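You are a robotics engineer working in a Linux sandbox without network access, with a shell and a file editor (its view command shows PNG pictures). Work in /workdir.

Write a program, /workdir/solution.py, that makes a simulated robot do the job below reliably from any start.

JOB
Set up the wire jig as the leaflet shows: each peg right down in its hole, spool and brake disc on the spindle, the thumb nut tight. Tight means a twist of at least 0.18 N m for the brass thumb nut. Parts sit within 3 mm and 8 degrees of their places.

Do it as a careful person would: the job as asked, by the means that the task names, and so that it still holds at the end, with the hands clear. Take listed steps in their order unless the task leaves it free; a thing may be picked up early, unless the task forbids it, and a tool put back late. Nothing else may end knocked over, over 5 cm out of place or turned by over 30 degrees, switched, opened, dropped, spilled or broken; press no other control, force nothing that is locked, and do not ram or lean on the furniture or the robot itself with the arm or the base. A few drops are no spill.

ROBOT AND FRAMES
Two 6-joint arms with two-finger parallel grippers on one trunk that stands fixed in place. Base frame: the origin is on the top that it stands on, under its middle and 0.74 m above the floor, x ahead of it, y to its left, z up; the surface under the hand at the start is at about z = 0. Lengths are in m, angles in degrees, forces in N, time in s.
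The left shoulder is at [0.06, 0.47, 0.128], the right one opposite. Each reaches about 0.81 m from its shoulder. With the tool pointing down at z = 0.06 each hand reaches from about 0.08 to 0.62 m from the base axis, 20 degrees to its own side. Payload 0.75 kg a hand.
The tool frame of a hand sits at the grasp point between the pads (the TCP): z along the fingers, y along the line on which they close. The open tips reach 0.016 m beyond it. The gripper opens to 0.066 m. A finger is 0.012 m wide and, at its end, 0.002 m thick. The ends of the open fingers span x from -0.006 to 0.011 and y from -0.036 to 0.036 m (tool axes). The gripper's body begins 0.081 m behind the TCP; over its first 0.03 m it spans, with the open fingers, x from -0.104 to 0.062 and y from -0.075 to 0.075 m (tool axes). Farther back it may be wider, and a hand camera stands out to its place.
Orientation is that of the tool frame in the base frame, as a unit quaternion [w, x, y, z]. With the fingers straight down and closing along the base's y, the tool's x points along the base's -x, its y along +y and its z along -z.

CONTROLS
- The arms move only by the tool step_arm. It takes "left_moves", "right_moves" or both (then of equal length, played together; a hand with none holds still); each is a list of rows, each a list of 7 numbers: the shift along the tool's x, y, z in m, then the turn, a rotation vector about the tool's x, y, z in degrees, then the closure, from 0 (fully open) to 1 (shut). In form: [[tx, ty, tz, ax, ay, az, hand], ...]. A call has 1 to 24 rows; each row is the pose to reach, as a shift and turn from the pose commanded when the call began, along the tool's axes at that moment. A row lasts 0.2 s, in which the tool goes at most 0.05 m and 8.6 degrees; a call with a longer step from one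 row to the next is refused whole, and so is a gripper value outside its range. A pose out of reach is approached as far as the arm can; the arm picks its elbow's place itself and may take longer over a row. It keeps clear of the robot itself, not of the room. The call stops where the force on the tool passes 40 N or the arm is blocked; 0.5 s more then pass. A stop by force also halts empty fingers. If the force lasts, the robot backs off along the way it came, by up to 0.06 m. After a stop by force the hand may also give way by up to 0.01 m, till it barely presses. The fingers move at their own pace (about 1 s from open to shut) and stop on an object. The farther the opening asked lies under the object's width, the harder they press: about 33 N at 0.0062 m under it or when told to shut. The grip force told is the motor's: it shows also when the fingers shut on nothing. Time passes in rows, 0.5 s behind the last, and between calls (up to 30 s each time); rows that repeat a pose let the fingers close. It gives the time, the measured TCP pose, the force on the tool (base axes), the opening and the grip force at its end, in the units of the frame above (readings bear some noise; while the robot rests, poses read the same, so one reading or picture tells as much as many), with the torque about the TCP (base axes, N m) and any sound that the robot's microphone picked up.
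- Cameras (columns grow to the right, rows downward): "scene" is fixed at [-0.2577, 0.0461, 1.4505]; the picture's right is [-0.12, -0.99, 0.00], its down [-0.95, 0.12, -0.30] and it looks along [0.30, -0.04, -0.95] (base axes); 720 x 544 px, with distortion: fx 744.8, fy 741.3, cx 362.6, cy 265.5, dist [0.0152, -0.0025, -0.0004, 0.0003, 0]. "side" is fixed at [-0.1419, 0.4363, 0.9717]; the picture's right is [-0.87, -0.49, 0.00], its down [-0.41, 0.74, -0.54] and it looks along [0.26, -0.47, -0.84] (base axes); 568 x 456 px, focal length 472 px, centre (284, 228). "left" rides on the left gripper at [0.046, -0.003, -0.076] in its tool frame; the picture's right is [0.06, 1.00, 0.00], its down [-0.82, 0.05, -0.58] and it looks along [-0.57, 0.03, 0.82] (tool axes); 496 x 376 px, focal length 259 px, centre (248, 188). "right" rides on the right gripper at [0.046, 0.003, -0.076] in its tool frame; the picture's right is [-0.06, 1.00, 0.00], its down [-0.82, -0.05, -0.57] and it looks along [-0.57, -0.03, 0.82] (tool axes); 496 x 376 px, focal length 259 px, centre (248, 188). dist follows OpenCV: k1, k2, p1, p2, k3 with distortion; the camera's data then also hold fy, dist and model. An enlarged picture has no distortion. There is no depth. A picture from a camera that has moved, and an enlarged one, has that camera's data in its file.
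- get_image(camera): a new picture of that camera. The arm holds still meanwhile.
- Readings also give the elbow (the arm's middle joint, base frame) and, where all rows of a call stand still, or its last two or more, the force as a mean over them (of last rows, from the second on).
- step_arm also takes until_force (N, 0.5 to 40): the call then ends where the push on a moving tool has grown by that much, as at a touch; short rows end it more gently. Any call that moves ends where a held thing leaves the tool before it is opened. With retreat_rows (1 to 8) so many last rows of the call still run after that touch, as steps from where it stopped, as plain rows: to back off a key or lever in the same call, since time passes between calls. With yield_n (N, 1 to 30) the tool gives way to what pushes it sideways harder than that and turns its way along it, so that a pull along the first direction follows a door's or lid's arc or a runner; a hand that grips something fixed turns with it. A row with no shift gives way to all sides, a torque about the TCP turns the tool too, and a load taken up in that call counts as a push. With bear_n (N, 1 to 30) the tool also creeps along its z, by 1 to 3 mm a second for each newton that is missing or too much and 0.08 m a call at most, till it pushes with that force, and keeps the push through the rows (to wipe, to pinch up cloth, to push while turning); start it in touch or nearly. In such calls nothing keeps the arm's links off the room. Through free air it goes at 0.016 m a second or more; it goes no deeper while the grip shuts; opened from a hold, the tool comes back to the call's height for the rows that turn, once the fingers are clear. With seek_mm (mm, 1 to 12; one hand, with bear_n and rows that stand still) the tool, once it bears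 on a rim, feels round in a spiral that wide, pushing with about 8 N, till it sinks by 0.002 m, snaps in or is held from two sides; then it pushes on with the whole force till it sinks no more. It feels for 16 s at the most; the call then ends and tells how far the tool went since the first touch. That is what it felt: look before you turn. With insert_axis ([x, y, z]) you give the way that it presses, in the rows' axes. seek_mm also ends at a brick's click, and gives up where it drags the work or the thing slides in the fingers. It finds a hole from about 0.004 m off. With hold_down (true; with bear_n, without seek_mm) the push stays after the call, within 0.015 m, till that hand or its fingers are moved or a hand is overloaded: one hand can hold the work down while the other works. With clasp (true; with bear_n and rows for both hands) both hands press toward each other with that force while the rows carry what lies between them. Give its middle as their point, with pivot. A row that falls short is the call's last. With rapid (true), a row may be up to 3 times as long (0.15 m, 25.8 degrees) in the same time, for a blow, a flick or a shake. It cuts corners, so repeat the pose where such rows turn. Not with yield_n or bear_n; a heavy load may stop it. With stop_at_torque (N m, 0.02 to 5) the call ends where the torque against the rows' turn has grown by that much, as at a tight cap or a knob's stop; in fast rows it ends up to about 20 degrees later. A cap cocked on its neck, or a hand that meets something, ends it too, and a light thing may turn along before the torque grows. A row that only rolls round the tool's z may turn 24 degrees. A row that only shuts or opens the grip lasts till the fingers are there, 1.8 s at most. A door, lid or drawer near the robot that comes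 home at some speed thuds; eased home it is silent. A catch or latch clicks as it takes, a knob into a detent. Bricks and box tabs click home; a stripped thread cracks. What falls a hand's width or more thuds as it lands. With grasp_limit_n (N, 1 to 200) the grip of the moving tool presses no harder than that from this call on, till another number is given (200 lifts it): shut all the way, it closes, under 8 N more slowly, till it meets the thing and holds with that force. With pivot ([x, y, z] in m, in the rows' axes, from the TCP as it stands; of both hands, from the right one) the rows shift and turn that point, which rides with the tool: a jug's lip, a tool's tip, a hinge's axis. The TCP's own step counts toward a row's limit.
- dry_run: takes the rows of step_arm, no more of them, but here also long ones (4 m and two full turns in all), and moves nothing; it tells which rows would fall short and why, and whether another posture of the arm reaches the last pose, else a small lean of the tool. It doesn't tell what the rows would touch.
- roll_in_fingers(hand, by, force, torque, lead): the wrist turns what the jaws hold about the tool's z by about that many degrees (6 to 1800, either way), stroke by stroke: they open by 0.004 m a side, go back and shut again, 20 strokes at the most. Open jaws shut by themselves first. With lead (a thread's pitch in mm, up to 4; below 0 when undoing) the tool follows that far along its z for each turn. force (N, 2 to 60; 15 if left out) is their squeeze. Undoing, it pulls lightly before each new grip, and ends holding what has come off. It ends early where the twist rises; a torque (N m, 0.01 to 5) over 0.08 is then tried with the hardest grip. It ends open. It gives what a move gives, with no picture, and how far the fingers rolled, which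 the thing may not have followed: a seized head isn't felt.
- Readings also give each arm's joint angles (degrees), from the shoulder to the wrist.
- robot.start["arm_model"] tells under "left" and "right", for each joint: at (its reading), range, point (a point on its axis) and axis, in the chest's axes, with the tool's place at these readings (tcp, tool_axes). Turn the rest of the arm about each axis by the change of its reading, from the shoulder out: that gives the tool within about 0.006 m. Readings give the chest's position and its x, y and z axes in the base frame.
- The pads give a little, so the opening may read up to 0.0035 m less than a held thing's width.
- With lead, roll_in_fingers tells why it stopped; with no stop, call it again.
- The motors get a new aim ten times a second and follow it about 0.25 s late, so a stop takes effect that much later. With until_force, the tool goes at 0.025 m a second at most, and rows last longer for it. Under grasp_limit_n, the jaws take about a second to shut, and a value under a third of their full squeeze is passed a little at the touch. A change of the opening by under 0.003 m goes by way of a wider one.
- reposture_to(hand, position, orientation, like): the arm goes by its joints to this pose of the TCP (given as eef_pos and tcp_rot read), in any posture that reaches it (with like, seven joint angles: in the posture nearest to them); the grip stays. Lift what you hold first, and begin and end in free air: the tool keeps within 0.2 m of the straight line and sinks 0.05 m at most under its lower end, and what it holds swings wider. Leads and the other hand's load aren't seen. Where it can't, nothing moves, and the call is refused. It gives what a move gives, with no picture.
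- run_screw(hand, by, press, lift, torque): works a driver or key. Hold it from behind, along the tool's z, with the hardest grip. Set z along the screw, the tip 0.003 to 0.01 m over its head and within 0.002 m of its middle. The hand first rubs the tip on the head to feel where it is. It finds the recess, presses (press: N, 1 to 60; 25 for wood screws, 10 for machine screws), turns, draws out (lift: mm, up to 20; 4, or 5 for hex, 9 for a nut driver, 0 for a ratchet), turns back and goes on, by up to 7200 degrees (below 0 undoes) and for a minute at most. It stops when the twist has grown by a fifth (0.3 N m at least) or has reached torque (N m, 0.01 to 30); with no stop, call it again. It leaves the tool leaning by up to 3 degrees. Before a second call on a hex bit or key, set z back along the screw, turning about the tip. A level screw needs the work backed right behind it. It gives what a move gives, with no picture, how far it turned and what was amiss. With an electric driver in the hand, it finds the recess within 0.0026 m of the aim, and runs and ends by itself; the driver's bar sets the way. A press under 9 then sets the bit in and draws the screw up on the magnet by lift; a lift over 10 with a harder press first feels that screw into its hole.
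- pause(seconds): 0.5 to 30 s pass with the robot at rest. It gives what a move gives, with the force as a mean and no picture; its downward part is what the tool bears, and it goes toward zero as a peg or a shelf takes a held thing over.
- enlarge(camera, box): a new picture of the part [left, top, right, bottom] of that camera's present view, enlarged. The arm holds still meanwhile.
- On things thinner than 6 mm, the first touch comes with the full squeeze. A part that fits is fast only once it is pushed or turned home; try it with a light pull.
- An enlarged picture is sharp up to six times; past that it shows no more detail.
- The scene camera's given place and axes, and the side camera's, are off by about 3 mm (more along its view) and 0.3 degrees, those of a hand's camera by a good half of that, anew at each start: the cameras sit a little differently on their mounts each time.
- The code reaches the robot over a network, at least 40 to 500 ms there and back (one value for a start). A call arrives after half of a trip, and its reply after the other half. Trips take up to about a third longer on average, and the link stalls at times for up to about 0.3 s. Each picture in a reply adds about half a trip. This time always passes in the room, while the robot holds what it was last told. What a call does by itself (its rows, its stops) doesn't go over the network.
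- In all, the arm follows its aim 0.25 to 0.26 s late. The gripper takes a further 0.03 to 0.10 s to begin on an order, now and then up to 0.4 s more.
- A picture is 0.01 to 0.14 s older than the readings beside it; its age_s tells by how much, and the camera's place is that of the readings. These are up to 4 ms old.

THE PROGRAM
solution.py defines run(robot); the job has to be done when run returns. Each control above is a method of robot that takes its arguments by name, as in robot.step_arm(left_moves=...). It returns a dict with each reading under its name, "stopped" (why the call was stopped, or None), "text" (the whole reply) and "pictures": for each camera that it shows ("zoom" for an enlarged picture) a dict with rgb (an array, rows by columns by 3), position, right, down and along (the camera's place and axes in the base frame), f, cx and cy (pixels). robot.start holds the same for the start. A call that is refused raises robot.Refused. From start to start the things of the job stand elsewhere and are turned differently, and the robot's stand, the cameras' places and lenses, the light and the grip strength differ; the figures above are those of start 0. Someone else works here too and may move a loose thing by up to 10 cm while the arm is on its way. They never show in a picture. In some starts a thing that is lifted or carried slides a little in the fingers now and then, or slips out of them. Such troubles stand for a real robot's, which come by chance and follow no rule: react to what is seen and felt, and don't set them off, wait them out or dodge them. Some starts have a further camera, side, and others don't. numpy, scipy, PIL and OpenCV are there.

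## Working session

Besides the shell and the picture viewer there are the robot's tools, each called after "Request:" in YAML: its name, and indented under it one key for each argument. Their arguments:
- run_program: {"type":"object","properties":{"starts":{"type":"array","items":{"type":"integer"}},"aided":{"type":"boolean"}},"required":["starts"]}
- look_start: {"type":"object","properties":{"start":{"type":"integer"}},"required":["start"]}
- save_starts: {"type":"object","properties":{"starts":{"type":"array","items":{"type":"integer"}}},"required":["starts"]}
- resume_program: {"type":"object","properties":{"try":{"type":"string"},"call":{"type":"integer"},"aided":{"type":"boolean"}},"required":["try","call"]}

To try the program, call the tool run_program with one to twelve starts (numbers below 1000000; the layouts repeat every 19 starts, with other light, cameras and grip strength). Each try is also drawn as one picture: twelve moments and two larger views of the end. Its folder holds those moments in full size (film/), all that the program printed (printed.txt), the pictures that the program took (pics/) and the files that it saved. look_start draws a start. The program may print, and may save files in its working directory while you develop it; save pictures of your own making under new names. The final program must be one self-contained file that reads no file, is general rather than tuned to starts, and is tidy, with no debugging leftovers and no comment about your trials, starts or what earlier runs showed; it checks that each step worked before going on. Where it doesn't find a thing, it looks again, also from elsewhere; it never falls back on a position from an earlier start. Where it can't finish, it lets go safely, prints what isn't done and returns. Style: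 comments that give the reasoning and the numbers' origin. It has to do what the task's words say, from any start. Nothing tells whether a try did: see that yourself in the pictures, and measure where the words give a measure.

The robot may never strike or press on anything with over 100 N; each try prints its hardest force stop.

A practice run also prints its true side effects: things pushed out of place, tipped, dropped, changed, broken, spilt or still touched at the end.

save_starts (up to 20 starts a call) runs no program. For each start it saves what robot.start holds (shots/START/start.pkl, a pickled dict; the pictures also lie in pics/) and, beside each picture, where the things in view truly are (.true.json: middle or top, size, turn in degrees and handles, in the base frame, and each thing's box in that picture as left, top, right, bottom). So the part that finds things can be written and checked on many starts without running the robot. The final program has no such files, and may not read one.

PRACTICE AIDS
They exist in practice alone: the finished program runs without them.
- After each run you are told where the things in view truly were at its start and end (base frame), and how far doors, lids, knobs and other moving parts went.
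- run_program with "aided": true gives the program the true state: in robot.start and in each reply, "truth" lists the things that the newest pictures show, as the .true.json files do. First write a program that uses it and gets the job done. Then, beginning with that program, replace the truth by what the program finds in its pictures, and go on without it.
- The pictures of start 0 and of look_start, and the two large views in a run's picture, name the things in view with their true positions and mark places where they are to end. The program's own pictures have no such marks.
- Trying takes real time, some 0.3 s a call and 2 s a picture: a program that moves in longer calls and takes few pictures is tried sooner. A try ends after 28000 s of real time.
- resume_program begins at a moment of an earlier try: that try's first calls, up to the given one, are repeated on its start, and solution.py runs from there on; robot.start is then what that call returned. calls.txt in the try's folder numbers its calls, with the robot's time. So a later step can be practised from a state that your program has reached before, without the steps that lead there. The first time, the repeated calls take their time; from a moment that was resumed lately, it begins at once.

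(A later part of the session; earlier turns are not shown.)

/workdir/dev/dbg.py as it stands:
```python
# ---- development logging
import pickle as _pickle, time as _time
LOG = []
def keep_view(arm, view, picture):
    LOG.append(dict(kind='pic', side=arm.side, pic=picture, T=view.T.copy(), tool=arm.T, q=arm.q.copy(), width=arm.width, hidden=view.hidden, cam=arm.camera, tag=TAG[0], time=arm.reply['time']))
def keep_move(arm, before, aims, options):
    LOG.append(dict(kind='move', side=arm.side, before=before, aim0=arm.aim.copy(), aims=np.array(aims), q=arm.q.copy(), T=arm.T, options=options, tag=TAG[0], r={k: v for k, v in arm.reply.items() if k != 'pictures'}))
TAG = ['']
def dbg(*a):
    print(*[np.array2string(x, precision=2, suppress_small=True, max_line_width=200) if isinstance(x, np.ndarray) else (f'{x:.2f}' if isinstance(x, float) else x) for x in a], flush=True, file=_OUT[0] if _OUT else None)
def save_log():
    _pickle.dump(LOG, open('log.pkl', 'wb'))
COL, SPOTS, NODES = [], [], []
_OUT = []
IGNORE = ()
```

```bash
cd /workdir/dev; ls; cat build.sh final.sh; wc -l src/*; diff -r src src_035
```

```text
a1.py
a10.py
a11.py
a12.py
a13.py
a14.py
a15.py
a16.py
a17.py
a18.py
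a19.py
a2.py
a20.py
a21.py
a22.py
a23.py
a24.py
a25.py
a3.py
a4.py
a5.py
a6.py
a7.py
a8.py
a9.py
b1.py
b10.py
b11.py
b12.py
b13.py
b14.py
b15.py
b16.py
b17.py
b18.py
b19.py
b2.py
b20.py
b3.py
b4.py
b5.py
b6.py
b7.py
b8.py
b9.py
base.py
build.sh
cu.py
dbg.py
dv.py
e1.py
e10.py
e11.py
e2.py
e3.py
e4.py
e5.py
e6.py
e7.py
e8.py
e9.py
ed.py
fake.py
final.py
final.sh
good_030.py
idn.py
idx.py
lib.py
mont.py
mv.py
nutplot.py
raw.py
res.py
run.py
show.py
src
src_029
src_031
src_035
src_bak1
src_before_tidy
src_old
st.sh
vis.py
x.py
x_drop.py
x_ign.py
x_move.py
x_nut.py
x_nut2.py
#!/bin/bash
# usage: build.sh [extra file]  -> dev build with debug lines
cd /workdir/dev
( for f in src/*.py; do cat $f; echo; echo; done; cat dbg.py 2>/dev/null; [ -n "$1" ] && cat $1 ) > lib.py
cp lib.py ../solution.py
#!/bin/bash
# the delivered file: the sources without the logging lines
cd /workdir/dev
python3 - <<'P'
import glob
s='\n\n'.join(''.join(l for l in open(f) if not l.rstrip().endswith('# DBG')).strip('\n')+'\n' for f in sorted(glob.glob('src/*.py')))
open('/workdir/solution.py','w').write(s); open('final.py','w').write(s)
P
    47 src/00_head.py
   111 src/10_geom.py
    88 src/20_view.py
    95 src/22_solid.py
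    95 src/23_edges.py
   129 src/25_jig.py
    45 src/26_leaflet.py
   249 src/27_bench.py
   296 src/30_arm.py
   429 src/40_hand.py
   356 src/50_job.py
    16 src/60_run.py
  1956 total
diff -r src/40_hand.py src_035/40_hand.py
52,65c52,54
< def holds_by_ends(kind):
<     """Its poses when the pads are on its two ends: the only way to a peg that lies along an edge."""
<     turns = [rot([sign * 90 * DEG, 0, 0]) for sign in (1, -1)]
<     return [pose(R, PAD - R @ (kind.tip + kind.height * UP) / 2) for R in turns]
< 
< 
< def span(kind, hold):
<     """A held part's width between the pads."""
<     return kind.height - kind.tip[2] if abs(hold[1, 2]) > 0.9 else 2 * kind.radius
< 
< 
< def opening_for(kind, hold, spare=5 * MM):
<     """The opening that leaves `spare` on each side of a part; 5 mm will do to let it go."""
<     return min(FULL_OPENING, span(kind, hold) + 2 * spare)
---
> def opening_for(kind, spare):
>     """The opening that leaves `spare` on each side of a part."""
>     return min(FULL_OPENING, 2 * (kind.radius + spare))
180c169
<         kind, best, bound = part.kind, None, HOPELESS
---
>         kind, opening, best, bound = part.kind, opening_for(part.kind, spare), None, HOPELESS
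183,185c172,173
<         leans = [0] if kind is NUT and target[2, 3] > PLATE_Z else LEANS
<         for hold in [hold_of(kind, lean) for lean in leans] + holds_by_ends(kind) * (kind in PEGS and tipped(end)):
<             opening = opening_for(kind, hold, spare)
---
>         for lean in [0] if kind is NUT and target[2, 3] > PLATE_Z else LEANS:
>             hold = hold_of(kind, lean)
188,190c176,177
<                 first += span(kind, hold) != 2 * kind.radius        # a pin's end is a poor hold
<                 first += 0.4 * (stands(end) and hold[0, 2] < -0.6)  # leaning by 37 degrees, the camera misses the hole
<                 second, put = self.best_turn(end, hold, opening_for(kind, hold), bound - first, [part])
---
>                 first += 0.4 * (stands(end) and lean > 35 * DEG)    # the camera would hardly see the hole
>                 second, put = self.best_turn(end, hold, opening_for(kind, 5 * MM), bound - first, [part])
252c239
<     def holds(self, kind, hold):
---
>     def holds(self, kind):
254c241
<         return self.closure > 0.9 and -4.5 * MM < self.width - span(kind, hold) < MM
---
>         return self.closure > 0.9 and -4.5 * MM < self.width - 2 * kind.radius < MM
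257c244
<         if not self.holds(self.held.kind, self.held.T):
---
>         if not self.holds(self.held.kind):
282c269
<         if not self.holds(kind, plan.hold):
---
>         if not self.holds(kind):
315c302
<         return q is not None and self.room(q, opening_for(self.held.kind, self.held.T), load=False) > -1.5 * MM
---
>         return q is not None and self.room(q, opening_for(self.held.kind, 5 * MM), load=False) > -1.5 * MM
360,361c347,348
<             kind, hold = self.held.kind, self.held.T
<             _, turned = self.best_turn(shifted(seat, 3 * MM * UP), hold, opening_for(kind, hold), HOPELESS)
---
>             kind = self.held.kind
>             _, turned = self.best_turn(shifted(seat, 3 * MM * UP), self.held.T, opening_for(kind, 5 * MM), HOPELESS)
403c390
<         if not self.holds(NUT, hold_of(NUT, 0)):
---
>         if not self.holds(NUT):
diff -r src/50_job.py src_035/50_job.py
316c316
<             if hand.held is not None and hand.holds(hand.held.kind, hand.held.T):
---
>             if hand.held is not None and hand.holds(hand.held.kind):
343,344c343
<         """The steps in their order. A fallen peg may be hemmed in by the others, so one that fails
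<         is tried again after them. Nothing goes on the spindle over a missing part. What later
---
>         """The steps in their order. Nothing goes on the spindle over a missing part. What later
347,348d345
<         for step in [step for step in self.steps if step.kind in PEGS and not self.do(step)]:
<             self.do(step, fresh=False)
350c347
<             if step.kind not in PEGS and not self.do(step):
---
>             if not self.do(step) and step.kind not in PEGS:
```

```bash
cd /workdir/dev; cat src/40_hand.py
```

```text
# ======== The hands

PAD = np.array([0.0025, 0.0, 0.012])    # the middle of the pads' last 8 mm, in the tool's frame
HOVER = 0.05                            # at this height a held peg's pin clears the other pegs
ELBOW_R, LINK_R = 0.065, 0.045          # half the width of the elbow and the forearm, and 1 cm
# The gripper's body in the tool's frame, in mm: the fingers' rail, the box opposite the
# camera, and the camera. Together they make up the extent that the robot's data give.
BODY = np.vstack([box_points([-30, -75, -111], [30, 75, -81], 16),
                  box_points([-112, -25, -143], [-64, 25, -95], 16),
                  box_points([36, -12, -100], [62, 12, -72], 14)]) * MM
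# Angles between the fingers and a part's axis. Small ones add reach, large ones suit fallen parts.
LEANS = [sign * lean * DEG for lean in (0, 8, 16, 24, 32, 40, 45, 50, 90, 130, 140, 180) for sign in (1, -1)][1:-1]
# How far a way is raised, and drawn in towards the shoulder; the shortest first.
DETOURS = [(0, 0), (0.03, 0), (0.03, 0.04), (0.07, 0.03), (0.07, 0.1), (0.14, 0.08), (0.1, 0.2), (0.14, -0.08)]
MOST_DABS = 48                          # enough to cover 4 mm round the aim
SUNK = 3.5 * MM                         # more than chamfers and the arm's give account for
WIDE = 0.052                            # 12 mm a side round the nut, while the wrist turns back
# Grips in N; 200 lifts the limit. A light grip lets the nut find its own line on the thread.
RUNNING_GRIP, FULL_GRIP = 20, 200
# Twists in N m. The nut is snug when the twist grows by SNUG. Tight is 0.18, so 0.26 is asked
# for; a weak grip slips before that, and then less is asked, but never under 0.2.
SNUG, TWISTS = 0.12, (0.26, 0.26, 0.24, 0.24, 0.22, 0.22, 0.2, 0.2)
# A plan's cost is 0 for upright fingers at easy reach, and grows by about 1 for each drawback.
AWKWARD, HOPELESS = 3.6, 9.0
# The room that open fingers leave on each side of a part: as a rule, and where an edge is in the way.
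ROOMY, NARROW = 8 * MM, 3 * MM

# `hold` is the part's pose in the tool's frame; `taken` and `put` are its poses at both ends,
# turned about its axis to suit the hand.
Plan = namedtuple("Plan", "cost hand opening hold taken put")


def cheapest(plans):
    """The best of these Plans, among which None stands for no way."""
    return min(filter(None, plans), key=lambda plan: plan.cost, default=None)


def hand_points(width):
    """Points on the gripper. A finger's end is 8 x 2 mm; it grows by about 0.3 mm a mm."""
    finger = np.vstack([box_points([-1.5 - 0.27 * s, 0, 16 - s], [6.5 + 0.27 * s, 2 + 0.3 * s, 16 - s], 8)
                        for s in (0, 5, 11, 18, 27, 38, 50, 64, 80)]) * MM + [0, width / 2, 0]
    return np.vstack([finger, finger * [1, -1, 1], BODY])


def hold_of(kind, lean):
    """A part's pose in the tool's frame when the fingers lean that much from its axis. The nut
    is held on the axis of the wrist, which is to turn it."""
    R, pad = fingers_down(0, lean), PAD * [kind is not NUT, 1, 1]
    return inverse(pose(R, kind.grip * UP - R @ pad))


def holds_by_ends(kind):
    """Its poses when the pads are on its two ends: the only way to a peg that lies along an edge."""
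    turns = [rot([sign * 90 * DEG, 0, 0]) for sign in (1, -1)]
    return [pose(R, PAD - R @ (kind.tip + kind.height * UP) / 2) for R in turns]


def span(kind, hold):
    """A held part's width between the pads."""
    return kind.height - kind.tip[2] if abs(hold[1, 2]) > 0.9 else 2 * kind.radius


def opening_for(kind, hold, spare=5 * MM):
    """The opening that leaves `spare` on each side of a part; 5 mm will do to let it go."""
    return min(FULL_OPENING, span(kind, hold) + 2 * spare)


class Hand(Arm):
    """An arm that knows the bench: it finds its way round things, and picks and fits parts."""

    def __init__(self, robot, side, bench):
        super().__init__(robot, side)
        self.bench, self.held = bench, None     # the held Part's pose is in the tool's frame
        self.doubted = np.zeros(3)              # where a part last failed to show just before its grasp

    # ---- finding ways

    def bearing(self, point):
        """The level direction from the shoulder to a point."""
        d = point - self.chain.shoulder
        return math.atan2(d[1], d[0])

    def untried(self, T):
        """The joint readings for a pose, unless the arm has already failed to get about there."""
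        q = self.joints_for(T)
        return None if q is None or any(np.abs(q - barred).max() < 10 * DEG for barred in self.barred) else q

    def room(self, q, width, load=True, but=()):
        """The least clearance of hand, load and forearm, beyond an allowance for errors that
        grows from 1 mm at the fingertips to 7 mm at the body."""
        T, joints, _ = self.chain.frames(q + self.joint_errors(q))
        points = hand_points(width)
        if self.held is not None and load:
            points = np.vstack([points, self.held.kind.corners(self.held.T, 0)])
        links = np.vstack([np.linspace(joints[2], joints[4], 7), np.linspace(joints[4], joints[5], 3)])
        need = np.r_[0.6 * MM + 0.06 * np.linalg.norm(points - PAD, axis=1), ELBOW_R, [LINK_R] * (len(links) - 1)]
        # The robot itself halts a hand 3 to 4 cm from the arm's drum; once it has, the larger figure counts.
        foot = upright(at_height(self.chain.shoulder, 0))
        drum = post_gap(apply(T, points), foot, 0.1 if self.barred else 0.086, 0, 0.15).min()
        points = np.vstack([apply(T, points), links]) + self.errors[12:15]
        return min((np.minimum(self.bench.gaps(points, but), points[:, 2]) - need).min(), drum)

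    def way_to(self, goal):
        """Joint readings that lead to a pose through free air, or None. The first detour (up, and
        in towards the shoulder) is taken that leaves 15 mm of room, or as much as its ends have."""
        ends, width = (self.q, self.joints_for(goal)), max(self.width, (1 - self.closure) * FULL_OPENING)
        if ends[1] is None:
            raise Trouble("the arm doesn't reach there")
        enough = min(0.015, *(self.room(q, width) - 2 * MM for q in ends))
        best, most = None, min(0, enough - 3 * MM)
        for rise, inward in DETOURS:
            stops = [self.joints_for(shifted(T, rise * UP - inward * heading(self.bearing(T[:3, 3]))), q)
                     for T, q in zip((self.T, goal), ends)]
            if stops[0] is None or stops[1] is None:
                continue
            stops, path = [ends[0], *stops, ends[1]] if rise else ends, []
            for a, b in zip(stops, stops[1:]):
                A, B = self.chain.forward(a), self.chain.forward(b)
                n = math.ceil(max(np.linalg.norm(A[:3, 3] - B[:3, 3]) / 0.03, np.abs(b - a).max() / (6 * DEG)) + 0.5)
                path += list(np.linspace(a, b, n + 1)[1:])
            room = min(self.room(q, width) for q in path)
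            if room > most:
                best, most = path, room
            if room > enough:
                break
        return best

    def travel(self, goal):
        path = self.way_to(goal)
        if path is None:
            raise Trouble("there is no free way")
        self.follow(path)

    def park(self):
        """Draw back to ahead of the arm's own foot, out of the scene camera's and the other arm's way."""
        goal = pose(fingers_down(0), at_height(self.chain.shoulder + [0.18, 0, 0], 0.24))
        if np.abs(self.T - goal).max() > 0.03:
            self.travel(goal)

    def face(self, point, distance, turn=0.0, lean=0.0, room=0.015):
        """Bring the camera to look at a point, turned and leaning about as asked; False if it can't."""
        for less, more in [(1, 0), (1, 12), (0.5, 0), (0.5, 15), (1, -15), (0, 15), (0, 30), (0, -25)]:
            for aside in (0, 40, -40, 90, -90):
                R = fingers_down(self.bearing(point) + less * turn + aside * DEG, lean + more * DEG)
                goal = pose(R, point - R @ (distance * self.camera[:3, 2] + self.camera[:3, 3]))
                q = self.untried(goal)
                if q is not None and self.room(q, FULL_OPENING) > room and (path := self.way_to(goal)):
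                    self.follow(path)
                    return True
        return False

    def best_turn(self, place, hold, width, bound, but=()):
        """(cost, pose) for the best turn, about its own axis, of a part at the pose `place` that
        the hand has in `hold`; the pose is None if none costs under `bound`. Upright fingers, an
        untwisted wrist and room round the hand are cheap."""
        options, best = [], None
        for k in range(24):
            T = place @ spin(k * 15 * DEG)
            tool = T @ inverse(hold)
            tilt = angle_between(tool[:3, 2], -UP)
            if tilt < 52 * DEG and abs(tool[2, 1]) < 0.1:   # lower, the body meets the table; the jaws shut level
                twist = wrap(math.atan2(tool[1, 1], tool[0, 1]) - math.pi / 2 - self.bearing(tool[:3, 3]))
                options.append((tilt / (40 * DEG) + abs(twist) / math.pi, T, tool))
        for cost, T, tool in sorted(options, key=lambda option: option[0]):
            q = self.untried(tool) if cost < bound else None
            if q is None or self.untried(shifted(tool, HOVER * UP)) is None:
                continue
            room = self.room(q, width, load=False, but=but)
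            stretch = np.linalg.norm(tool[:3, 3] - WRIST_TO_TCP * tool[:3, 2] - self.chain.shoulder)
            cost += 0.5 * max(0, 1 - room / (2 * MM))
            cost += max(0, stretch - 0.565) / 0.04      # in its last 3 cm of reach the arm is soft and inexact
            cost += max(0, 1 - q[4] / (35 * DEG))       # and so is a wrist whose axes nearly line up
            cost += max(0, 2 - (self.chain.limits[4, 1] - q[4]) / (15 * DEG))   # rising bends it by up to 15 degrees
            if room > 0 and cost < bound:
                bound, best = cost, T
        return bound, best

    def plan(self, part, target, spare):
        """The cheapest Plan to take a part to a target pose in one grip, or None."""
        kind, best, bound = part.kind, None, HOPELESS
        # Fingers that take a fallen part askew need 2 mm more to clear the ground.
        start, end = (shifted(T, 2 * MM * (not stands(T)) * UP) for T in (part.T, target))
        leans = [0] if kind is NUT and target[2, 3] > PLATE_Z else LEANS
        for hold in [hold_of(kind, lean) for lean in leans] + holds_by_ends(kind) * (kind in PEGS and tipped(end)):
            opening = opening_for(kind, hold, spare)
            first, taken = self.best_turn(start, hold, opening, bound, [part])
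            if taken is not None:
                first += span(kind, hold) != 2 * kind.radius        # a pin's end is a poor hold
                first += 0.4 * (stands(end) and hold[0, 2] < -0.6)  # leaning by 37 degrees, the camera misses the hole
                second, put = self.best_turn(end, hold, opening_for(kind, hold), bound - first, [part])
                if put is not None:
                    bound = first + second
                    best = Plan(bound, self, opening, hold, taken, pose(put[:3, :3], target[:3, 3]))
        dbg('plan', self.side, kind.name, bound, None if best is None else math.atan2(-best.hold[0, 2], -best.hold[2, 2]) / DEG)  # DBG
        return best

    # ---- seeing

    def sight(self, doubt=3 * MM):
        """Look, and learn the arm's errors from the plate's holes. Gives the view, or None."""
        view = self.look()
        found = camera_from_holes(view, self.bench.holes, doubt)
        if found is None:
            dbg('sight none')  # DBG
            return None
        before = view.T  # DBG
        self.learn(*found)
        view.T = self.T @ self.camera
        tip = inverse(self.camera) @ [0, 0, .03, 1]; dbg('sight', ((found[0] - before) @ tip)[:3] * 1e3, ((found[0] - view.T) @ tip)[:3] * 1e3)  # DBG
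        return view

    def calibrate(self):
        """See the plate from five sides. At the first look, 6 degrees make 25 mm on the plate."""
        middle, doubt, seen = self.bench.jig[:3, 3], 0.025, 0
        for distance, turn, lean in [(0.26, 0, -15), (0.2, 50, 0), (0.2, -50, 15), (0.22, 0, 20), (0.18, 0, -20),
                                     (0.24, 25, 0), (0.24, -25, 0)]:
            if seen < 5 and self.face(middle, distance, turn * DEG, lean * DEG, room=0.01 + doubt):
                if self.sight(doubt) is not None:
                    doubt, seen = 6 * MM, seen + 1
        if seen < 3:
            raise Trouble(f"the {self.side} hand's camera doesn't find the plate")

    def close_up(self, kind, T, margin, masked=True):
        """The edges in a picture enlarged round a part, blurred by 0.25 mm against the grain. A held
        part shows so close to the fingers that these are then not `masked`."""
        view = self.look(self.frame(self.blank).box_round(kind.corners(T, margin)))
        view.hidden *= masked
        LOG[-1].update(part=kind.name, guess=T.copy(), masked=masked)  # DBG
        return Edges(view, np.clip(0.25 * MM * view.f[0] / np.linalg.norm(T[:3, 3] - view.eye), 1.2, 2.2))

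    def find_hold(self):
        """See how the part sits in the fingers; it can slide along them and turn between them."""
        kind = self.held.kind
        edges = self.close_up(kind, self.T @ self.held.T, 6 * MM, masked=False)
        score, T = edges.fit(kind, self.T @ self.held.T, [8 * MM, MM, 6 * MM, 0, 20 * DEG, 0], self.T[:3, :3])
        new = inverse(self.T) @ T; dbg('hold', score, (apply(new, kind.tip) - apply(self.held.T, kind.tip)) * 1e3, math.atan2(-new[0, 2], -new[2, 2]) / DEG, self.width * 1e3)  # DBG
        if score > WORTH_A_LOOK:
            self.held.T = inverse(self.T) @ T

    def height_over(self, step):
        """How far above its seat the part shows, or None if it isn't there. It is fitted once as
        seated and once as raised by 1 to 11 mm, a pin's length."""
        edges = self.close_up(step.kind, step.T, 0.012)
        down = edges.fit(step.kind.head, step.T, [0.8 * MM, 0.8 * MM, MM, 0, 0, 0])
        up = edges.fit(step.kind.head, shifted(step.T, 6 * MM * UP), [0.8 * MM, 0.8 * MM, 5 * MM, 0, 0, 0])
        dbg('seated', step.kind.name, down[0], (down[1] - step.T)[:3, 3] * 1e3, up[0], (up[1] - step.T)[:3, 3] * 1e3, coloured_like(edges.view, step.kind, down[1]), self.reply['time'])  # DBG
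        score, T = up if up[0] > down[0] + 0.05 else down
        return T[2, 3] - step.T[2, 3] if score > WORTH_A_LOOK and coloured_like(edges.view, step.kind, T) else None

    # ---- handling

    def holds(self, kind, hold):
        """The pads give, so the opening reads up to 3.5 mm under the part's width."""
        return self.closure > 0.9 and -4.5 * MM < self.width - span(kind, hold) < MM

    def check_grip(self):
        if not self.holds(self.held.kind, self.held.T):
            raise Trouble(f"the {self.held.kind.name} has slipped")

    def grasp(self, part, plan):
        """Shut the fingers on a part as planned. Someone may have moved it, so it is looked at
        once more from 22 mm up, where the tips just clear it."""
        kind, goal = part.kind, plan.taken @ inverse(plan.hold)
        self.closure = 1 - plan.opening / FULL_OPENING
        self.travel(shifted(goal, HOVER * UP))
        self.slide(shifted(goal, 0.022 * UP))
        seen = refit(self.close_up(kind, part.T, 0.012), kind, part.T, 4 * MM)
        dbg('refit', seen.score, (seen.middle - part.middle) * 1e3)  # DBG
        if seen.score > WORTH_A_LOOK:
            goal = shifted(goal, seen.middle - part.middle)
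        elif apart(part.middle, self.doubted) > 3 * MM:     # a second time there, the light is to blame
            self.doubted = part.middle
            raise Trouble(f"the {kind.name} is no longer where it was")
        self.settle(shifted(goal, 0.022 * UP), PAD, 1.5 * MM)
        self.slide(goal, step=5 * MM, until_force=18)       # the joints' friction alone reads up to 15 N
        self.settle(goal, PAD, MM)
        dbg('at grasp', self.miss(goal, PAD) * 1e3)  # DBG
        if np.linalg.norm(self.miss(goal, PAD)) > 4 * MM:
            raise Trouble(f"the fingers don't get round the {kind.name}")
        self.relax()
        self.grip(0, grasp_limit_n=FULL_GRIP)
        if not self.holds(kind, plan.hold):
            raise Trouble(f"the fingers didn't shut on the {kind.name}")
        self.held = Part(kind, plan.hold.copy())
        self.held.T[[0, 2], 3] += (self.T[:3, :3].T @ self.miss(goal, PAD))[[0, 2]]

    def rise(self, height=HOVER):
        """Straight up as far as the wrist allows; at first slowly, for a pin to leave its hole or
        the fingers a part."""
        here = self.T
        while height > 0 and self.joints_for(shifted(here, height * UP), self.q) is None:
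            height -= 5 * MM
        self.slide(shifted(here, min(height, 0.016) * UP), step=4 * MM, free=False)
        self.slide(shifted(here, height * UP))

    def release(self):
        """Open by 6 mm a side, which stays clear of the next peg, and rise."""
        self.relax()
        self.grip(self.width + 0.012)
        self.held = None
        self.rise()

    def tool_for(self, T, rise=0.0):
        """The tool's pose that puts the held part at the pose T, or that much above it."""
        return shifted(T, rise * UP) @ inverse(self.held.T)

    def offset(self, T):
        """How far the held part's lower end is from where the pose T has it."""
        return -self.miss(self.tool_for(T), apply(self.held.T, self.held.kind.tip))

    def can_put(self, T):
        """Whether the hand has reach and room to let the held part go at the pose T. It may stop
        2 mm short, as the part falls the rest, and use up the allowance for errors."""
        q = self.untried(self.tool_for(T, 2 * MM))
        return q is not None and self.room(q, opening_for(self.held.kind, self.held.T), load=False) > -1.5 * MM

    def set_down(self, T):
        """Put the held part on the table at the pose T."""
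        self.travel(self.tool_for(T, 0.03))
        self.find_hold()
        self.slide(self.tool_for(T, -MM), step=4 * MM, free=False)

    def thread(self, seat, depth):
        """Bring the held part to the mouth of its hole, or the spindle's end, `depth` above its
        seat, and down. A move lands about 0.6 mm off by chance and the chamfers catch 0.8 mm,
        so the part is dabbed down till it sinks; each miss makes the hole less likely there."""
        spots, bias = box_points([-5, -5, 0], [5, 5, 0], 0.25) * MM, np.zeros(3)
        r = np.linalg.norm(spots, axis=1)
        # The cameras place the hole to 0.6 mm as a rule, and now and then to 2 mm.
        belief = np.exp(-0.5 * (r / (0.6 * MM)) ** 2) + 0.03 * np.exp(-0.5 * (r / (2 * MM)) ** 2)
        self.travel(self.tool_for(seat, depth + 0.025))
        for dab in range(MOST_DABS):
            if dab % 5 == 0:
                seat = self.line_up(seat, depth)
            aim = spots[cv2.GaussianBlur(belief.reshape(41, 41), (0, 0), 2.5).argmax()]     # 2.5 spots are 0.6 mm
            self.slide(shifted(self.tool_for(seat, depth + 6 * MM), aim - bias), step=5 * MM)
            for press in (6, 9, 12):    # the joints' friction can hold the hand some mm above its aim
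                self.slide(shifted(self.tool_for(seat, depth - press * MM), aim - bias), step=3 * MM, free=False)
                self.check_grip()
                sunk = depth - self.offset(seat)[2]
                dbg('dab', dab, aim[:2] * 1e3, (self.offset(seat) - depth * UP) * 1e3, self.reply[self.side + '_contact_force'])  # DBG
                # Free, the force reads up to 4 N. A part on a chamfer gets a harder push than one on the flat.
                if sunk > SUNK or self.reply[self.side + "_contact_force"][2] > (7 if sunk < 1.5 * MM else 12):
                    break
            landed = at_height(self.offset(seat), 0)
            if sunk > SUNK and self.push_home(shifted(seat, landed)):
                return seat
            bias += 0.25 * (landed - aim)       # a steady miss is averaged out over about four dabs
            belief *= 1 - 0.8 / (1 + np.exp((np.linalg.norm(spots - landed, axis=1) - 0.7 * MM) / (0.2 * MM)))
        raise Trouble(f"the {self.held.kind.name} doesn't go in")

    def line_up(self, seat, depth):
        """Just over the mouth, look at the plate and at the part in the fingers. Gives the seat,
        turned anew if the part has so shifted that the hand would touch something."""
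        self.slide(self.tool_for(seat, depth + 0.014))
        self.check_grip()
        self.sight()
        self.find_hold()
        if not self.can_put(seat):
            kind, hold = self.held.kind, self.held.T
            _, turned = self.best_turn(shifted(seat, 3 * MM * UP), hold, opening_for(kind, hold), HOPELESS)
            if turned is None:
                raise Trouble(f"the {kind.name} has shifted too far in the fingers")
            seat = pose(turned[:3, :3], seat[:3, 3])
            self.travel(self.tool_for(seat, depth + 0.025))
        return seat

    def push_home(self, seat):
        """Lower a part that has entered till it rests; True if it is then seen to be down. The
        arm pushes with 3 to 4 N for each mm that it is aimed beyond the seat."""
        for press in (3, 6, 9):
            self.slide(self.tool_for(seat, -press * MM), step=4 * MM, free=False)
            dbg('push', self.offset(seat) * 1e3, self.reply[self.side + '_contact_force'])  # DBG
            self.check_grip()
            if self.offset(seat)[2] < 1.5 * MM:
                break
        self.find_hold()
        return self.offset(seat)[2] < 3 * MM

    def wrist_range(self, step):
        """How far the wrist can turn that way with open fingers, 15 degrees short of its limit."""
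        q = self.q.copy()
        while abs(q[5] + step) < 160 * DEG and self.room(np.r_[q[:5], q[5] + step], WIDE, load=False) > 0:
            q[5] += step
        return q[5]

    def regrip(self, place, angle, force):
        """Let the nut go, turn the wrist to that reading and take the nut anew. Fingers that
        slip round it walk off to one side, so they are centred each time."""
        def centred():
            return pose(fingers_down(math.atan2(self.T[1, 1], self.T[0, 1]) - math.pi / 2),
                        place + (NUT.grip + PAD[2]) * UP)

        self.relax()
        self.grip(WIDE)
        self.settle(centred(), PAD, 3 * MM)
        self.roll(angle)
        goal = centred()
        self.settle(goal, PAD, 0.8 * MM, tries=5)
        self.relax()
        self.grip(0, grasp_limit_n=force)
        dbg('stroke', force, place[2] * 1e3, self.miss(goal, PAD) * 1e3, self.width * 1e3, angle / DEG)  # DBG
        if not self.holds(NUT, hold_of(NUT, 0)):
            raise Trouble("the fingers didn't shut on the thumb nut")

    def screw_down(self, seat):
        """Run the nut, which is held on the spindle, down in strokes of the wrist, and tighten it."""
        low, high = self.wrist_range(-5 * DEG), self.wrist_range(5 * DEG)
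        run = THREAD_PITCH * max(high - low, 1) / (2 * math.pi)
        left = np.clip(self.offset(seat)[2], 0, THREAD_RUN)
        self.held = None
        self.grip(0, grasp_limit_n=RUNNING_GRIP)
        for _ in range(math.ceil(2.5 * THREAD_RUN / run)):      # the first strokes may not take the thread
            if self.resisted(high, SNUG):
                break
            self.regrip(seat[:3, 3] + left * UP, low, RUNNING_GRIP if left > run else FULL_GRIP)
            self.slide(shifted(self.T, -1.5 * MM * UP), free=False)     # a thread takes only if pressed
            left = max(0, left - run)
        dbg('snug', self.q[5] / DEG, self.width * 1e3, self.miss(upright(seat[:3, 3]), 0 * UP) * 1e3)  # DBG
        # The nut has 12 flats, and the pads hold best at a corner: each stroke begins 11 degrees
        # farther on. It is short and slow, so that it ends soon after the twist is reached.
        for k, twist in enumerate(TWISTS):
            self.regrip(seat[:3, 3], (low + high) / 2 + (k - 5) * 11 * DEG, FULL_GRIP)
            start = self.q[5]  # DBG
            if self.resisted(self.q[5] + 18 * DEG, twist):
                dbg('tight', k, twist, (self.q[5] - start) / DEG, self.width * 1e3, self.reply[self.side + '_ft_torque'][2])  # DBG
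                return
            dbg('not tight', k, twist, self.width * 1e3, self.reply[self.side + '_ft_torque'][2])  # DBG
        raise Trouble("the thumb nut doesn't come tight")
```

```bash
cd /workdir/dev; cat src/50_job.py src/60_run.py src/00_head.py; cat b20.py; cat x_drop.py
```

```text
# ======== The job

AREA = np.array([[-0.10, -0.60], [0.68, 0.60]])     # as much of the table as the hands reach
# A hand's camera takes in 0.4 m square; aimed at these points it covers the table between the arms.
SEARCH_POINTS = np.array([[0.1, 0.23, 0], [0.36, 0.26, 0], [0.19, 0.0, 0], [0.1, -0.22, 0], [0.36, -0.28, 0]])
SIDES = np.radians([0, 60, -60])    # a look that found nothing is repeated with the hand turned
DOWN = 0.002        # a part is down if seen within this; 3 mm are allowed, and the sight is good to 1


class Job:
    """Both hands and the bench that they share. One hand works at a time; the other is parked."""

    def __init__(self, robot):
        self.robot = robot
        self.bench = Bench([Chain(robot.start, side).shoulder for side in ("left", "right")])
        self.hands = [Hand(robot, side, self.bench) for side in ("left", "right")]
        self.fixed = {name: View(robot.start["pictures"][name]) for name in ("scene", "side")
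                      if name in robot.start["pictures"]}
        self.steps = []     # Parts at their seats, in the leaflet's order
        self.misses = 0     # close looks in a row that didn't find their part
        self.missed = {}    # for a kind of part, the first place where a listed one didn't show
        self.rounds = 0     # searches of the whole table that were in vain

    def enlarge(self, camera, box):
        picture = ask(self.robot, "enlarge", camera=camera, box=box)["pictures"]["zoom"]
        LOG.append(dict(kind='scene', pic=picture, tag=TAG[0], camera=camera))  # DBG
        return View(picture)

    def overview(self, camera="scene"):
        """The table from above at 0.7 mm a pixel, joined from a fixed camera's ninths."""
        for hand in self.hands:
            hand.park()
        whole, views = self.fixed[camera], []
        table = whole.project(box_points([*AREA[0], 0], [*AREA[1], 0], 0.04))
        for corner in box_points([0, 0, 0], [0.64, 0.64, 0], 0.33)[:, :2]:
            low, high = corner * whole.size, (corner + 0.36) * whole.size
            if ((table > low) & (table < high)).all(1).sum() > 8:
                views.append(self.enlarge(camera, [float(v) for v in (*low, *high)]))
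        arms = [link for hand in self.hands for link in hand.links()]
        return self.bench.veil(from_above(views, *AREA, 0.7 * MM), arms)

    def from_hand(self, hand, point):
        """The table round a point from above, joined from the quarters of a hand's camera."""
        hand.closure = 0.0
        if not hand.face(point, 0.3, SIDES[self.rounds % 3], -25 * DEG):
            return None
        size = hand.frame(hand.blank).size
        views = [hand.look([float(v) for v in (*(corner * size), *((corner + 0.54) * size))])
                 for corner in box_points([0, 0, 0], [0.46, 0.46, 0], 1)[:, :2]]
        return self.bench.veil(from_above(views, point[:2] - 0.2, point[:2] + 0.2, 0.7 * MM), [])

    def use(self, hand, calibrated=True):
        """The hand, ready for work: the other one is parked, and its own errors are learnt."""
        for other in self.hands:
            if other is not hand:
                other.park()
        if calibrated and len(hand.sightings) < 3:
            TAG[0] = 'calibrate'  # DBG
            hand.calibrate()
            dbg('errors', hand.side, hand.errors[:6] / DEG, hand.errors[12:15] * 1e3)  # DBG
        return hand

    def nearest_hand(self, point):
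        return min(self.hands, key=lambda hand: apart(hand.chain.shoulder, point))

    # ---- what is to be done

    def seek_jig(self):
        """The trunk's head may hide the jig from the scene camera; then the others look."""
        for camera in list(self.fixed)[1:]:
            if (jig := find_jig(self.overview(camera))) is not None:
                return jig
        for point in sorted(SEARCH_POINTS, key=lambda point: abs(point[1])):
            for hand in self.hands:
                plan = self.from_hand(self.use(hand, calibrated=False), point)
                if plan is not None and (jig := find_jig(plan)) is not None:
                    return jig
        raise Trouble("the jig isn't to be found")

    def anchor(self, plan):
        """A slanting view, or one from an arm whose errors are unknown, places the jig only to
        1 or 2 cm. Seen from it, the arms' feet then seem displaced; it is moved till they aren't.
        The scene camera has errors of its own, so it is also moved by what a part seems off there."""
        def move_jig(move):
            bench.jig = move @ bench.jig
            for hand in self.hands:
                hand.reckon(move)
            dbg('anchor', bench.jig[:3, 3] * 1e3, math.atan2(bench.jig[1, 0], bench.jig[0, 0]) / DEG)  # DBG

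        bench, feet = self.bench, np.array([self.use(hand).chain.shoulder for hand in self.hands])
        for _ in range(3):
            move_jig(level_fit(feet + [at_height(hand.errors[12:14], 0) for hand in self.hands], feet))
        bench.take_in(plan, [BLACK, RED, DISC])
        for part in bench.loose[:4]:
            if part in bench.loose and (seen := self.inspect(part, 0.024)):
                move_jig(upright(at_height(part.middle - seen.middle, 0)))
                break
        bench.loose = []

    def panel_views(self, leaflets):
        """Enlarged views of the leaflet's last picture, each with the leaflet's pose in it."""
        def box(view, leaflet):
            panel = apply(leaflet, PANEL.points)
            return view.box_round(np.vstack([panel + 0.015, panel - 0.015]))

        for camera, leaflet in leaflets.items():
            yield self.enlarge(camera, box(self.fixed[camera], leaflet)), leaflet
        for hand in self.hands[::-1]:
            middle = apply(self.bench.leaflet, [0, 0.12, 0])
            turn = -0.6 * hand.bearing(middle)      # more nearly square to the sheet than the arm is
            if self.use(hand).face(middle, 0.36, turn, 15 * DEG) and (leaflet := find_leaflet(hand.look())) is not None:
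                self.bench.leaflet = leaflet
                hand.face(apply(leaflet, PANEL.middle), 0.3, turn, 15 * DEG)    # the fingers hide the picture's sides
                yield hand.look(box(hand.frame(hand.blank), leaflet)), leaflet

    def prepare(self):
        """Find the leaflet and the jig, read the pattern, list the steps and the loose parts."""
        bench = self.bench
        TAG[0] = 'prepare'  # DBG
        leaflets = {camera: T for camera, view in self.fixed.items() if (T := find_leaflet(view)) is not None}
        if 'leaflet' in IGNORE: leaflets = {}  # DBG
        bench.leaflet = next(iter(leaflets.values()), None)
        plan = self.overview()
        jig = find_jig(plan)
        bench.jig = self.seek_jig() if jig is None else jig
        if bench.leaflet is None:       # till it is found, the hands keep clear of all that is behind the jig
            bench.leaflet = pose(LEAFLET_AXES, at_height(bench.jig[:3, 3] + [0.11, 0, 0], LEAFLET_Z))
        if jig is None:
            self.anchor(plan)
        pattern = next(filter(None, (read_pattern(*sight) for sight in self.panel_views(leaflets))), None)
        if pattern is None:
            raise Trouble("the leaflet can't be read")
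        dbg('pattern', {k: v.name[0] for k, v in pattern.items()}, bench.jig[:3, 3] * 1e3)  # DBG
        # The leaflet's order: black, red and white pegs, then what is stacked on the spindle.
        self.steps = [Part(kind, upright(bench.holes[hole]))
                      for kind in PEGS for hole in pattern if pattern[hole] is kind]
        height = COLLAR_Z
        for kind in (SPOOL, DISC, NUT):
            self.steps.append(Part(kind, upright(at_height(bench.spindle[:3, 3], height))))
            height += kind.height
        for _ in self.searches(plan):       # a part that isn't listed couldn't be kept clear of
            if not bench.lacking(self.wanted(), LIKELY):
                break

    def wanted(self):
        """The kind of each part that is still to be fitted."""
        return [step.kind for step in self.steps if step not in self.bench.fitted]

    # ---- finding the parts

    def searches(self, plan, sought=()):
        """List the loose parts anew from an overview, then add what the hands' cameras show: first
        where a `sought` kind went missing, as it is moved by 10 cm at most, then where most was
        hidden. Yields after each view."""
        def shown(point):
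            return plan.shows(plan.project(point + box_points([-0.1, -0.1, 0], [0.1, 0.1, 0], 0.02))).mean()

        def take_in(view):      # a standing look-alike that fails from close by mustn't hide a fallen part
            bench.take_in(view, self.wanted(), sought if self.misses > 1 else ())

        bench = self.bench
        TAG[0] = 'search'  # DBG
        bench.loose = [part for part in bench.loose if not plan.shows(plan.project(part.kind.corners(part.T, 0))).all()]
        take_in(plan)
        yield
        for point in [self.missed[kind] for kind in sought if kind in self.missed] + sorted(SEARCH_POINTS, key=shown):
            close = self.from_hand(self.use(self.nearest_hand(point)), point)
            if close is not None:
                take_in(close)
                yield
        self.rounds += 1

    def inspect(self, part, reach=0.014):
        """Look at a listed part from close by, and correct or drop its entry. The far view that
        listed it may be off by 1 cm and more."""
        hand, seen = self.use(self.nearest_hand(part.middle)), None
        TAG[0] = 'locate'  # DBG
        hand.closure = 0.0
        if hand.face(part.middle, 0.17, SIDES[self.misses % 3]):
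            seen = self.bench.identify(hand.close_up(part.kind, part.T, reach + 0.01), part, reach)
        self.misses = 0 if seen else self.misses + 1
        if not seen:
            self.missed.setdefault(part.kind, at_height(part.middle, 0))
        self.bench.correct(part, seen)
        return seen

    def locate(self, kind):
        """A loose part of the kind. While any part is lost it could be in the way, so the table is
        looked over first, and one that has fallen on the jig is taken before the others."""
        def best_listed(tries):
            for _ in range(tries):
                parts = [part for part in self.bench.loose if part.kind is kind]
                if parts and (seen := self.inspect(max(parts, key=urgency))):
                    return seen
            return None

        def urgency(part):
            return part.score + 0.3 * (self.bench.level(part.middle) == PLATE_Z)

        if not self.bench.lacking(self.wanted(), LIKELY) and (seen := best_listed(1)):
            return seen
        for _ in self.searches(self.overview(), [kind]):
            if seen := best_listed(4):
                return seen
        raise Trouble(f"no {kind.name} is to be found")

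    # ---- fitting them

    def best_plan(self, part, targets, spare=ROOMY):
        return cheapest(hand.plan(part, target, spare) for target in targets for hand in self.hands)

    def route(self, part, seat, spare):
        """A Plan to take a part to its seat, or None. Failing a handy one (a fallen part has to be
        taken askew), it is first stood in a free hole or on the table, or else laid down anew."""
        kind, bench = part.kind, self.bench
        direct = self.best_plan(part, [seat], spare)
        if direct and (direct.cost < AWKWARD or stands(part.T)):
            return direct
        clearing = next(place for place in bench.clearings(part.middle) if apart(place, part.middle) > 0.02)
        standing = [upright(clearing)]
        if kind in PEGS:        # a hole with 18 mm free round it takes the widest peg
            gaps = bench.gaps(bench.holes + 0.012 * UP, but=[part], slabs=False)
            standing = [upright(hole) for hole in bench.holes[gaps > 0.018][np.argsort(-gaps[gaps > 0.018])[:8]]
                        if apart(hole, part.middle) > 0.01]
        if plan := cheapest([direct, self.best_plan(part, standing, spare)]):
            return plan
        options = []            # laid down in another direction, it may be taken from a better side
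        for target in [lying(kind, k * math.pi / 4, clearing) for k in range(8)]:
            first = self.best_plan(part, [target], spare)
            second = first and self.best_plan(Part(kind, target), [seat, *standing[:2]])
            options += [(first.cost + second.cost, first)] if second else []
        if options:
            return min(options, key=lambda option: option[0])[1]
        place = at_height(part.middle, bench.level(part.middle))       # at the last, just out into the open
        return self.best_plan(part, [shifted(part.T, clearing - place)], spare)

    def fit(self, step):
        """Take a part to its seat; where need be, by way of up to three other places."""
        kind, bench = step.kind, self.bench
        for _ in range(4):
            part = self.locate(kind)
            plan = self.route(part, step.T, ROOMY) or self.route(part, step.T, NARROW)
            if plan is None:
                raise Trouble(f"the {kind.name} can't be reached as it lies")
            hand, put = self.use(plan.hand), plan.put
            TAG[0] = 'pick'  # DBG
            hand.grasp(part, plan)
            bench.loose.remove(part)
            hand.rise()
            hand.check_grip()
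            TAG[0] = 'thread'  # DBG
            home = np.allclose(put[:3, 3], step.T[:3, 3])
            if kind in PEGS and stands(put):
                hand.thread(put, -kind.tip[2])
            elif home:
                start = shifted(put, THREAD_RUN * (kind is NUT) * UP)
                hand.thread(start, COLLAR_Z + SPINDLE.height - start[2, 3])
                if kind is NUT:
                    hand.screw_down(put)
            else:
                hand.set_down(put)
            hand.release()
            if home:
                return hand
            bench.loose.append(Part(kind, put))
        raise Trouble(f"no good grip on the {kind.name} was found")

    def drive_home(self, step, height):
        """Take a part that is in its place but not down, or not tight, and finish it."""
        part = Part(step.kind, shifted(step.T, height * UP))
        plan = self.best_plan(part, [part.T])
        if plan is None:
            raise Trouble(f"the {step.kind.name} can't be reached")
        hand, seat = self.use(plan.hand), shifted(plan.taken, -height * UP)
        hand.grasp(part, plan)
        if step.kind is NUT:
            hand.screw_down(seat)
        else:
            hand.push_home(seat)
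        hand.release()
        return hand

    def height_over(self, step, hand=None):
        """How far above its seat the part is, or None if it isn't there. The hand that has just
        let it go looks first; a bad sign is checked from two other sides."""
        TAG[0] = 'verify'  # DBG
        turns = (0, 55) if hand is None else (None, 0, 55)
        hand, heights = self.use(hand or self.hands[step.kind not in PEGS]), []
        for turn in turns:
            hand.closure = 0.0
            if turn is None or hand.face(step.middle, 0.17, turn * DEG, 10 * DEG):
                hand.sight()
                height = hand.height_over(step)
                if height is not None and height < DOWN:
                    return height
                heights += [] if height is None else [height]
        return min(heights, default=None)

    def put_aside(self, hand):
        """Set what the hand holds down, tilted as it is, on the best clear place that it reaches.
        A steeply leaning gripper meets the table before the part does, and stops 12 mm short."""
        hand.rise(0.065)        # enough to come off the spindle
        kind, held = hand.held.kind, hand.T @ hand.held.T
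        foot = at_height(held[:3, 3], kind.corners(held, 0)[:, 2].min())
        for short, place, turn in product((0, 0.012), self.bench.clearings(foot)[:30], SIDES):
            T = pose(rot(turn * UP), place + short * UP) @ shifted(held, -foot)
            if hand.can_put(T) and hand.untried(hand.tool_for(T, HOVER)) is not None:
                hand.set_down(T)
                self.bench.loose.append(Part(kind, T))
                return
        raise Trouble(f"there is no place for the {kind.name}")

    def let_go(self):
        """After trouble: put down what a hand still holds, and get the hands up."""
        for hand in self.hands:
            if hand.held is not None and hand.holds(hand.held.kind, hand.held.T):
                with reported():
                    self.put_aside(hand)
            hand.held = None
            if hand.closure > 0.9 or hand.T[2, 3] < 0.09:
                with reported():
                    hand.release()

    def do(self, step, fresh=True):
        """Up to four attempts at a step, each from what is then seen at its seat."""
        for attempt in range(4):
            with reported():
                dbg('==', step.kind.name, attempt, max(h.reply['time'] for h in self.hands))  # DBG
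                hand, height = None, None if fresh and not attempt else self.height_over(step)
                if height is None:
                    hand = self.fit(step)
                elif height >= DOWN or step.kind is NUT:
                    hand = self.drive_home(step, height)
                if hand is not None:
                    height = self.height_over(step, hand)
                if height is not None and height < DOWN:
                    self.bench.fitted.append(step)
                    return True
            self.let_go()
        return False

    def work(self):
        """The steps in their order. A fallen peg may be hemmed in by the others, so one that fails
        is tried again after them. Nothing goes on the spindle over a missing part. What later
        work may have disturbed is looked at once more."""
        fitted = self.bench.fitted
        for step in [step for step in self.steps if step.kind in PEGS and not self.do(step)]:
            self.do(step, fresh=False)
        for step in self.steps:
            if step.kind not in PEGS and not self.do(step):
                break
        for step in [step for step in fitted if step.kind in PEGS]:
            height = self.height_over(step, self.hands[0])
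            if height is None or height >= DOWN:
                fitted.remove(step)
                self.do(step, fresh=False)
def run(robot):
    """Do the job, leave the hands empty and clear, and say what, if anything, isn't done."""
    job = Job(robot)
    with reported():
        job.prepare()
        job.work()
    job.let_go()
    for hand in job.hands:
        with reported():
            hand.park()
    if not job.steps:
        print("Not done: no part was fitted.")
    elif job.wanted():
        print("Not done:", ", ".join(kind.name for kind in job.wanted()))
    else:
        print("All parts are seen in their places, and the thumb nut is tight.")
"""Set up the wire jig as its leaflet shows: the pegs, then spool, brake disc and thumb nut.

The scene camera, enlarged, gives the jig, the leaflet's pattern and a first list of the loose
parts. The arms' readings are off by millimetres and degrees, so each hand's camera learns its
arm's errors from the plate's grid of holes, and goes on learning at each later look. A part is
seen from close by, grasped, seen in the fingers, dabbed down till it sinks, let go and seen in
its seat. A step that fails is begun anew from what the cameras then show.

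Lengths are in m and angles in radians; a pose is a 4 x 4 matrix in the base frame. The sizes of
the jig, its parts, the leaflet and the robot's trunk are measured in the cameras' pictures. Those
of the gripper, and the limits of a call, are from the robot's data.
"""
import math
from collections import namedtuple
from contextlib import contextmanager
from itertools import product

import cv2
import numpy as np
from scipy.optimize import least_squares
from scipy.spatial.transform import Rotation

MM, DEG = 0.001, math.pi / 180
UP = np.array([0.0, 0.0, 1.0])


class Trouble(Exception):
    """A step didn't work; the caller lets go safely and tries again."""


@contextmanager
def reported():
    """Trouble ends the block and is printed, and the work goes on after it. An error in the
    reckoning, as from a picture with nothing in it, must not leave a part in the air either."""
    try:
        yield
    except Exception as trouble:
        print(f"Trouble: {trouble}.")
        dbg("TROUBLE", str(trouble), '' if isinstance(trouble, Trouble) else 'ERROR ' + __import__('traceback').format_exc())  # DBG


def ask(robot, control, **arguments):
    """Call one of the robot's controls; a refusal is trouble like any other."""
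    try:
        return getattr(robot, control)(**arguments)
    except robot.Refused as refusal:
        raise Trouble(f"{control} was refused: {refusal}") from None
from fake import *
import time
lib._OUT.append(open('/dev/null','w'))
def show(P): return f"{P.hand.side[0]}{P.cost:.1f}/"+("ends" if abs(P.hold[1,2])>.9 else f"{math.atan2(-P.hold[0,2],-P.hold[2,2])/DEG:.0f}")+" %.0f"%(P.opening*1e3)
for run,kind,near in [('035_start400',WHITE,(.171,.149)),('035_start404',WHITE,(.296,.094)),('035_start407',RED,(.495,.129)),('035_start412',BLACK,(.208,.252))]:
    J,B,th=scene(run)
    l=[l for l in open(f'/workdir/runs/{run}/dbg.txt') if l.startswith('block')][0]
    gs=[e['guess'] for e in load(run) if e.get('part')==kind.name and e['tag']=='locate' and apart(apply(e['guess'],kind.middle),near)<.03]
    T=gs[-1]; seat=[s for s in J.steps if s.kind is kind][-1]; B.fitted=[s for s in J.steps[:9] if s is not seat]
    T=shifted(T,at_height(np.r_[near,0]-apply(T,(kind.tip+kind.height*UP)/2),0))   # true place, as the block is the true one
    B.jig[:2,3]=[[t for t in th if t['name']=='peg block'] and {'400':(.225,-.015),'404':(.325,-.015),'407':(.325,.035),'412':(.325,-.015)}[run[-3:]]][0]
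    p=Part(kind,T); out=[]; t=time.time()
    print(run,'axis',T[:3,2].round(2),'gaps',[round(float(box_gap(p.middle[None],*s)[0])*1e3) for s in B.slabs()])
    for k in range(4):
        B.loose=[p]
        P=J.route(p,seat.T,ROOMY) or J.route(p,seat.T,NARROW)
        if P is None: out.append('none'); break
        out.append(show(P))
        if np.allclose(P.put[:3,3],seat.T[:3,3]): break
        p=Part(kind,P.put)
    print('  ',out,round(time.time()-t),flush=True)
_run = run
def run(robot):
  _OUT.append(open('dbg.txt','w'))
  dice=np.random.default_rng(int(abs(robot.start['left_eef_pos'][0])*1e4)+SEED)
  chosen=set(dice.choice(9,2,replace=False).tolist())|{int(dice.integers(9,12))}
  dbg('drops',sorted(chosen)); old=Hand.follow
  def follow(h,path,free=True,**o):
    n=len(h.bench.fitted)
    if h.held is not None and n in chosen and TAG[0]=='thread' and len(path)>3:
        chosen.discard(n); k=int(dice.integers(1,len(path)-1)); old(h,path[:k],free)
        h.closure=max(0,1-(h.width+.008)/FULL_OPENING); old(h,path[k:k+3],free); h.grip(0)
        dbg('DROP',h.held.kind.name,h.T[:3,3]*1e3); raise Trouble('dropped (test)')
    old(h,path,free,**o)
  Hand.follow=follow
  try: _run(robot)
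  finally: save_log()
SEED=2
```

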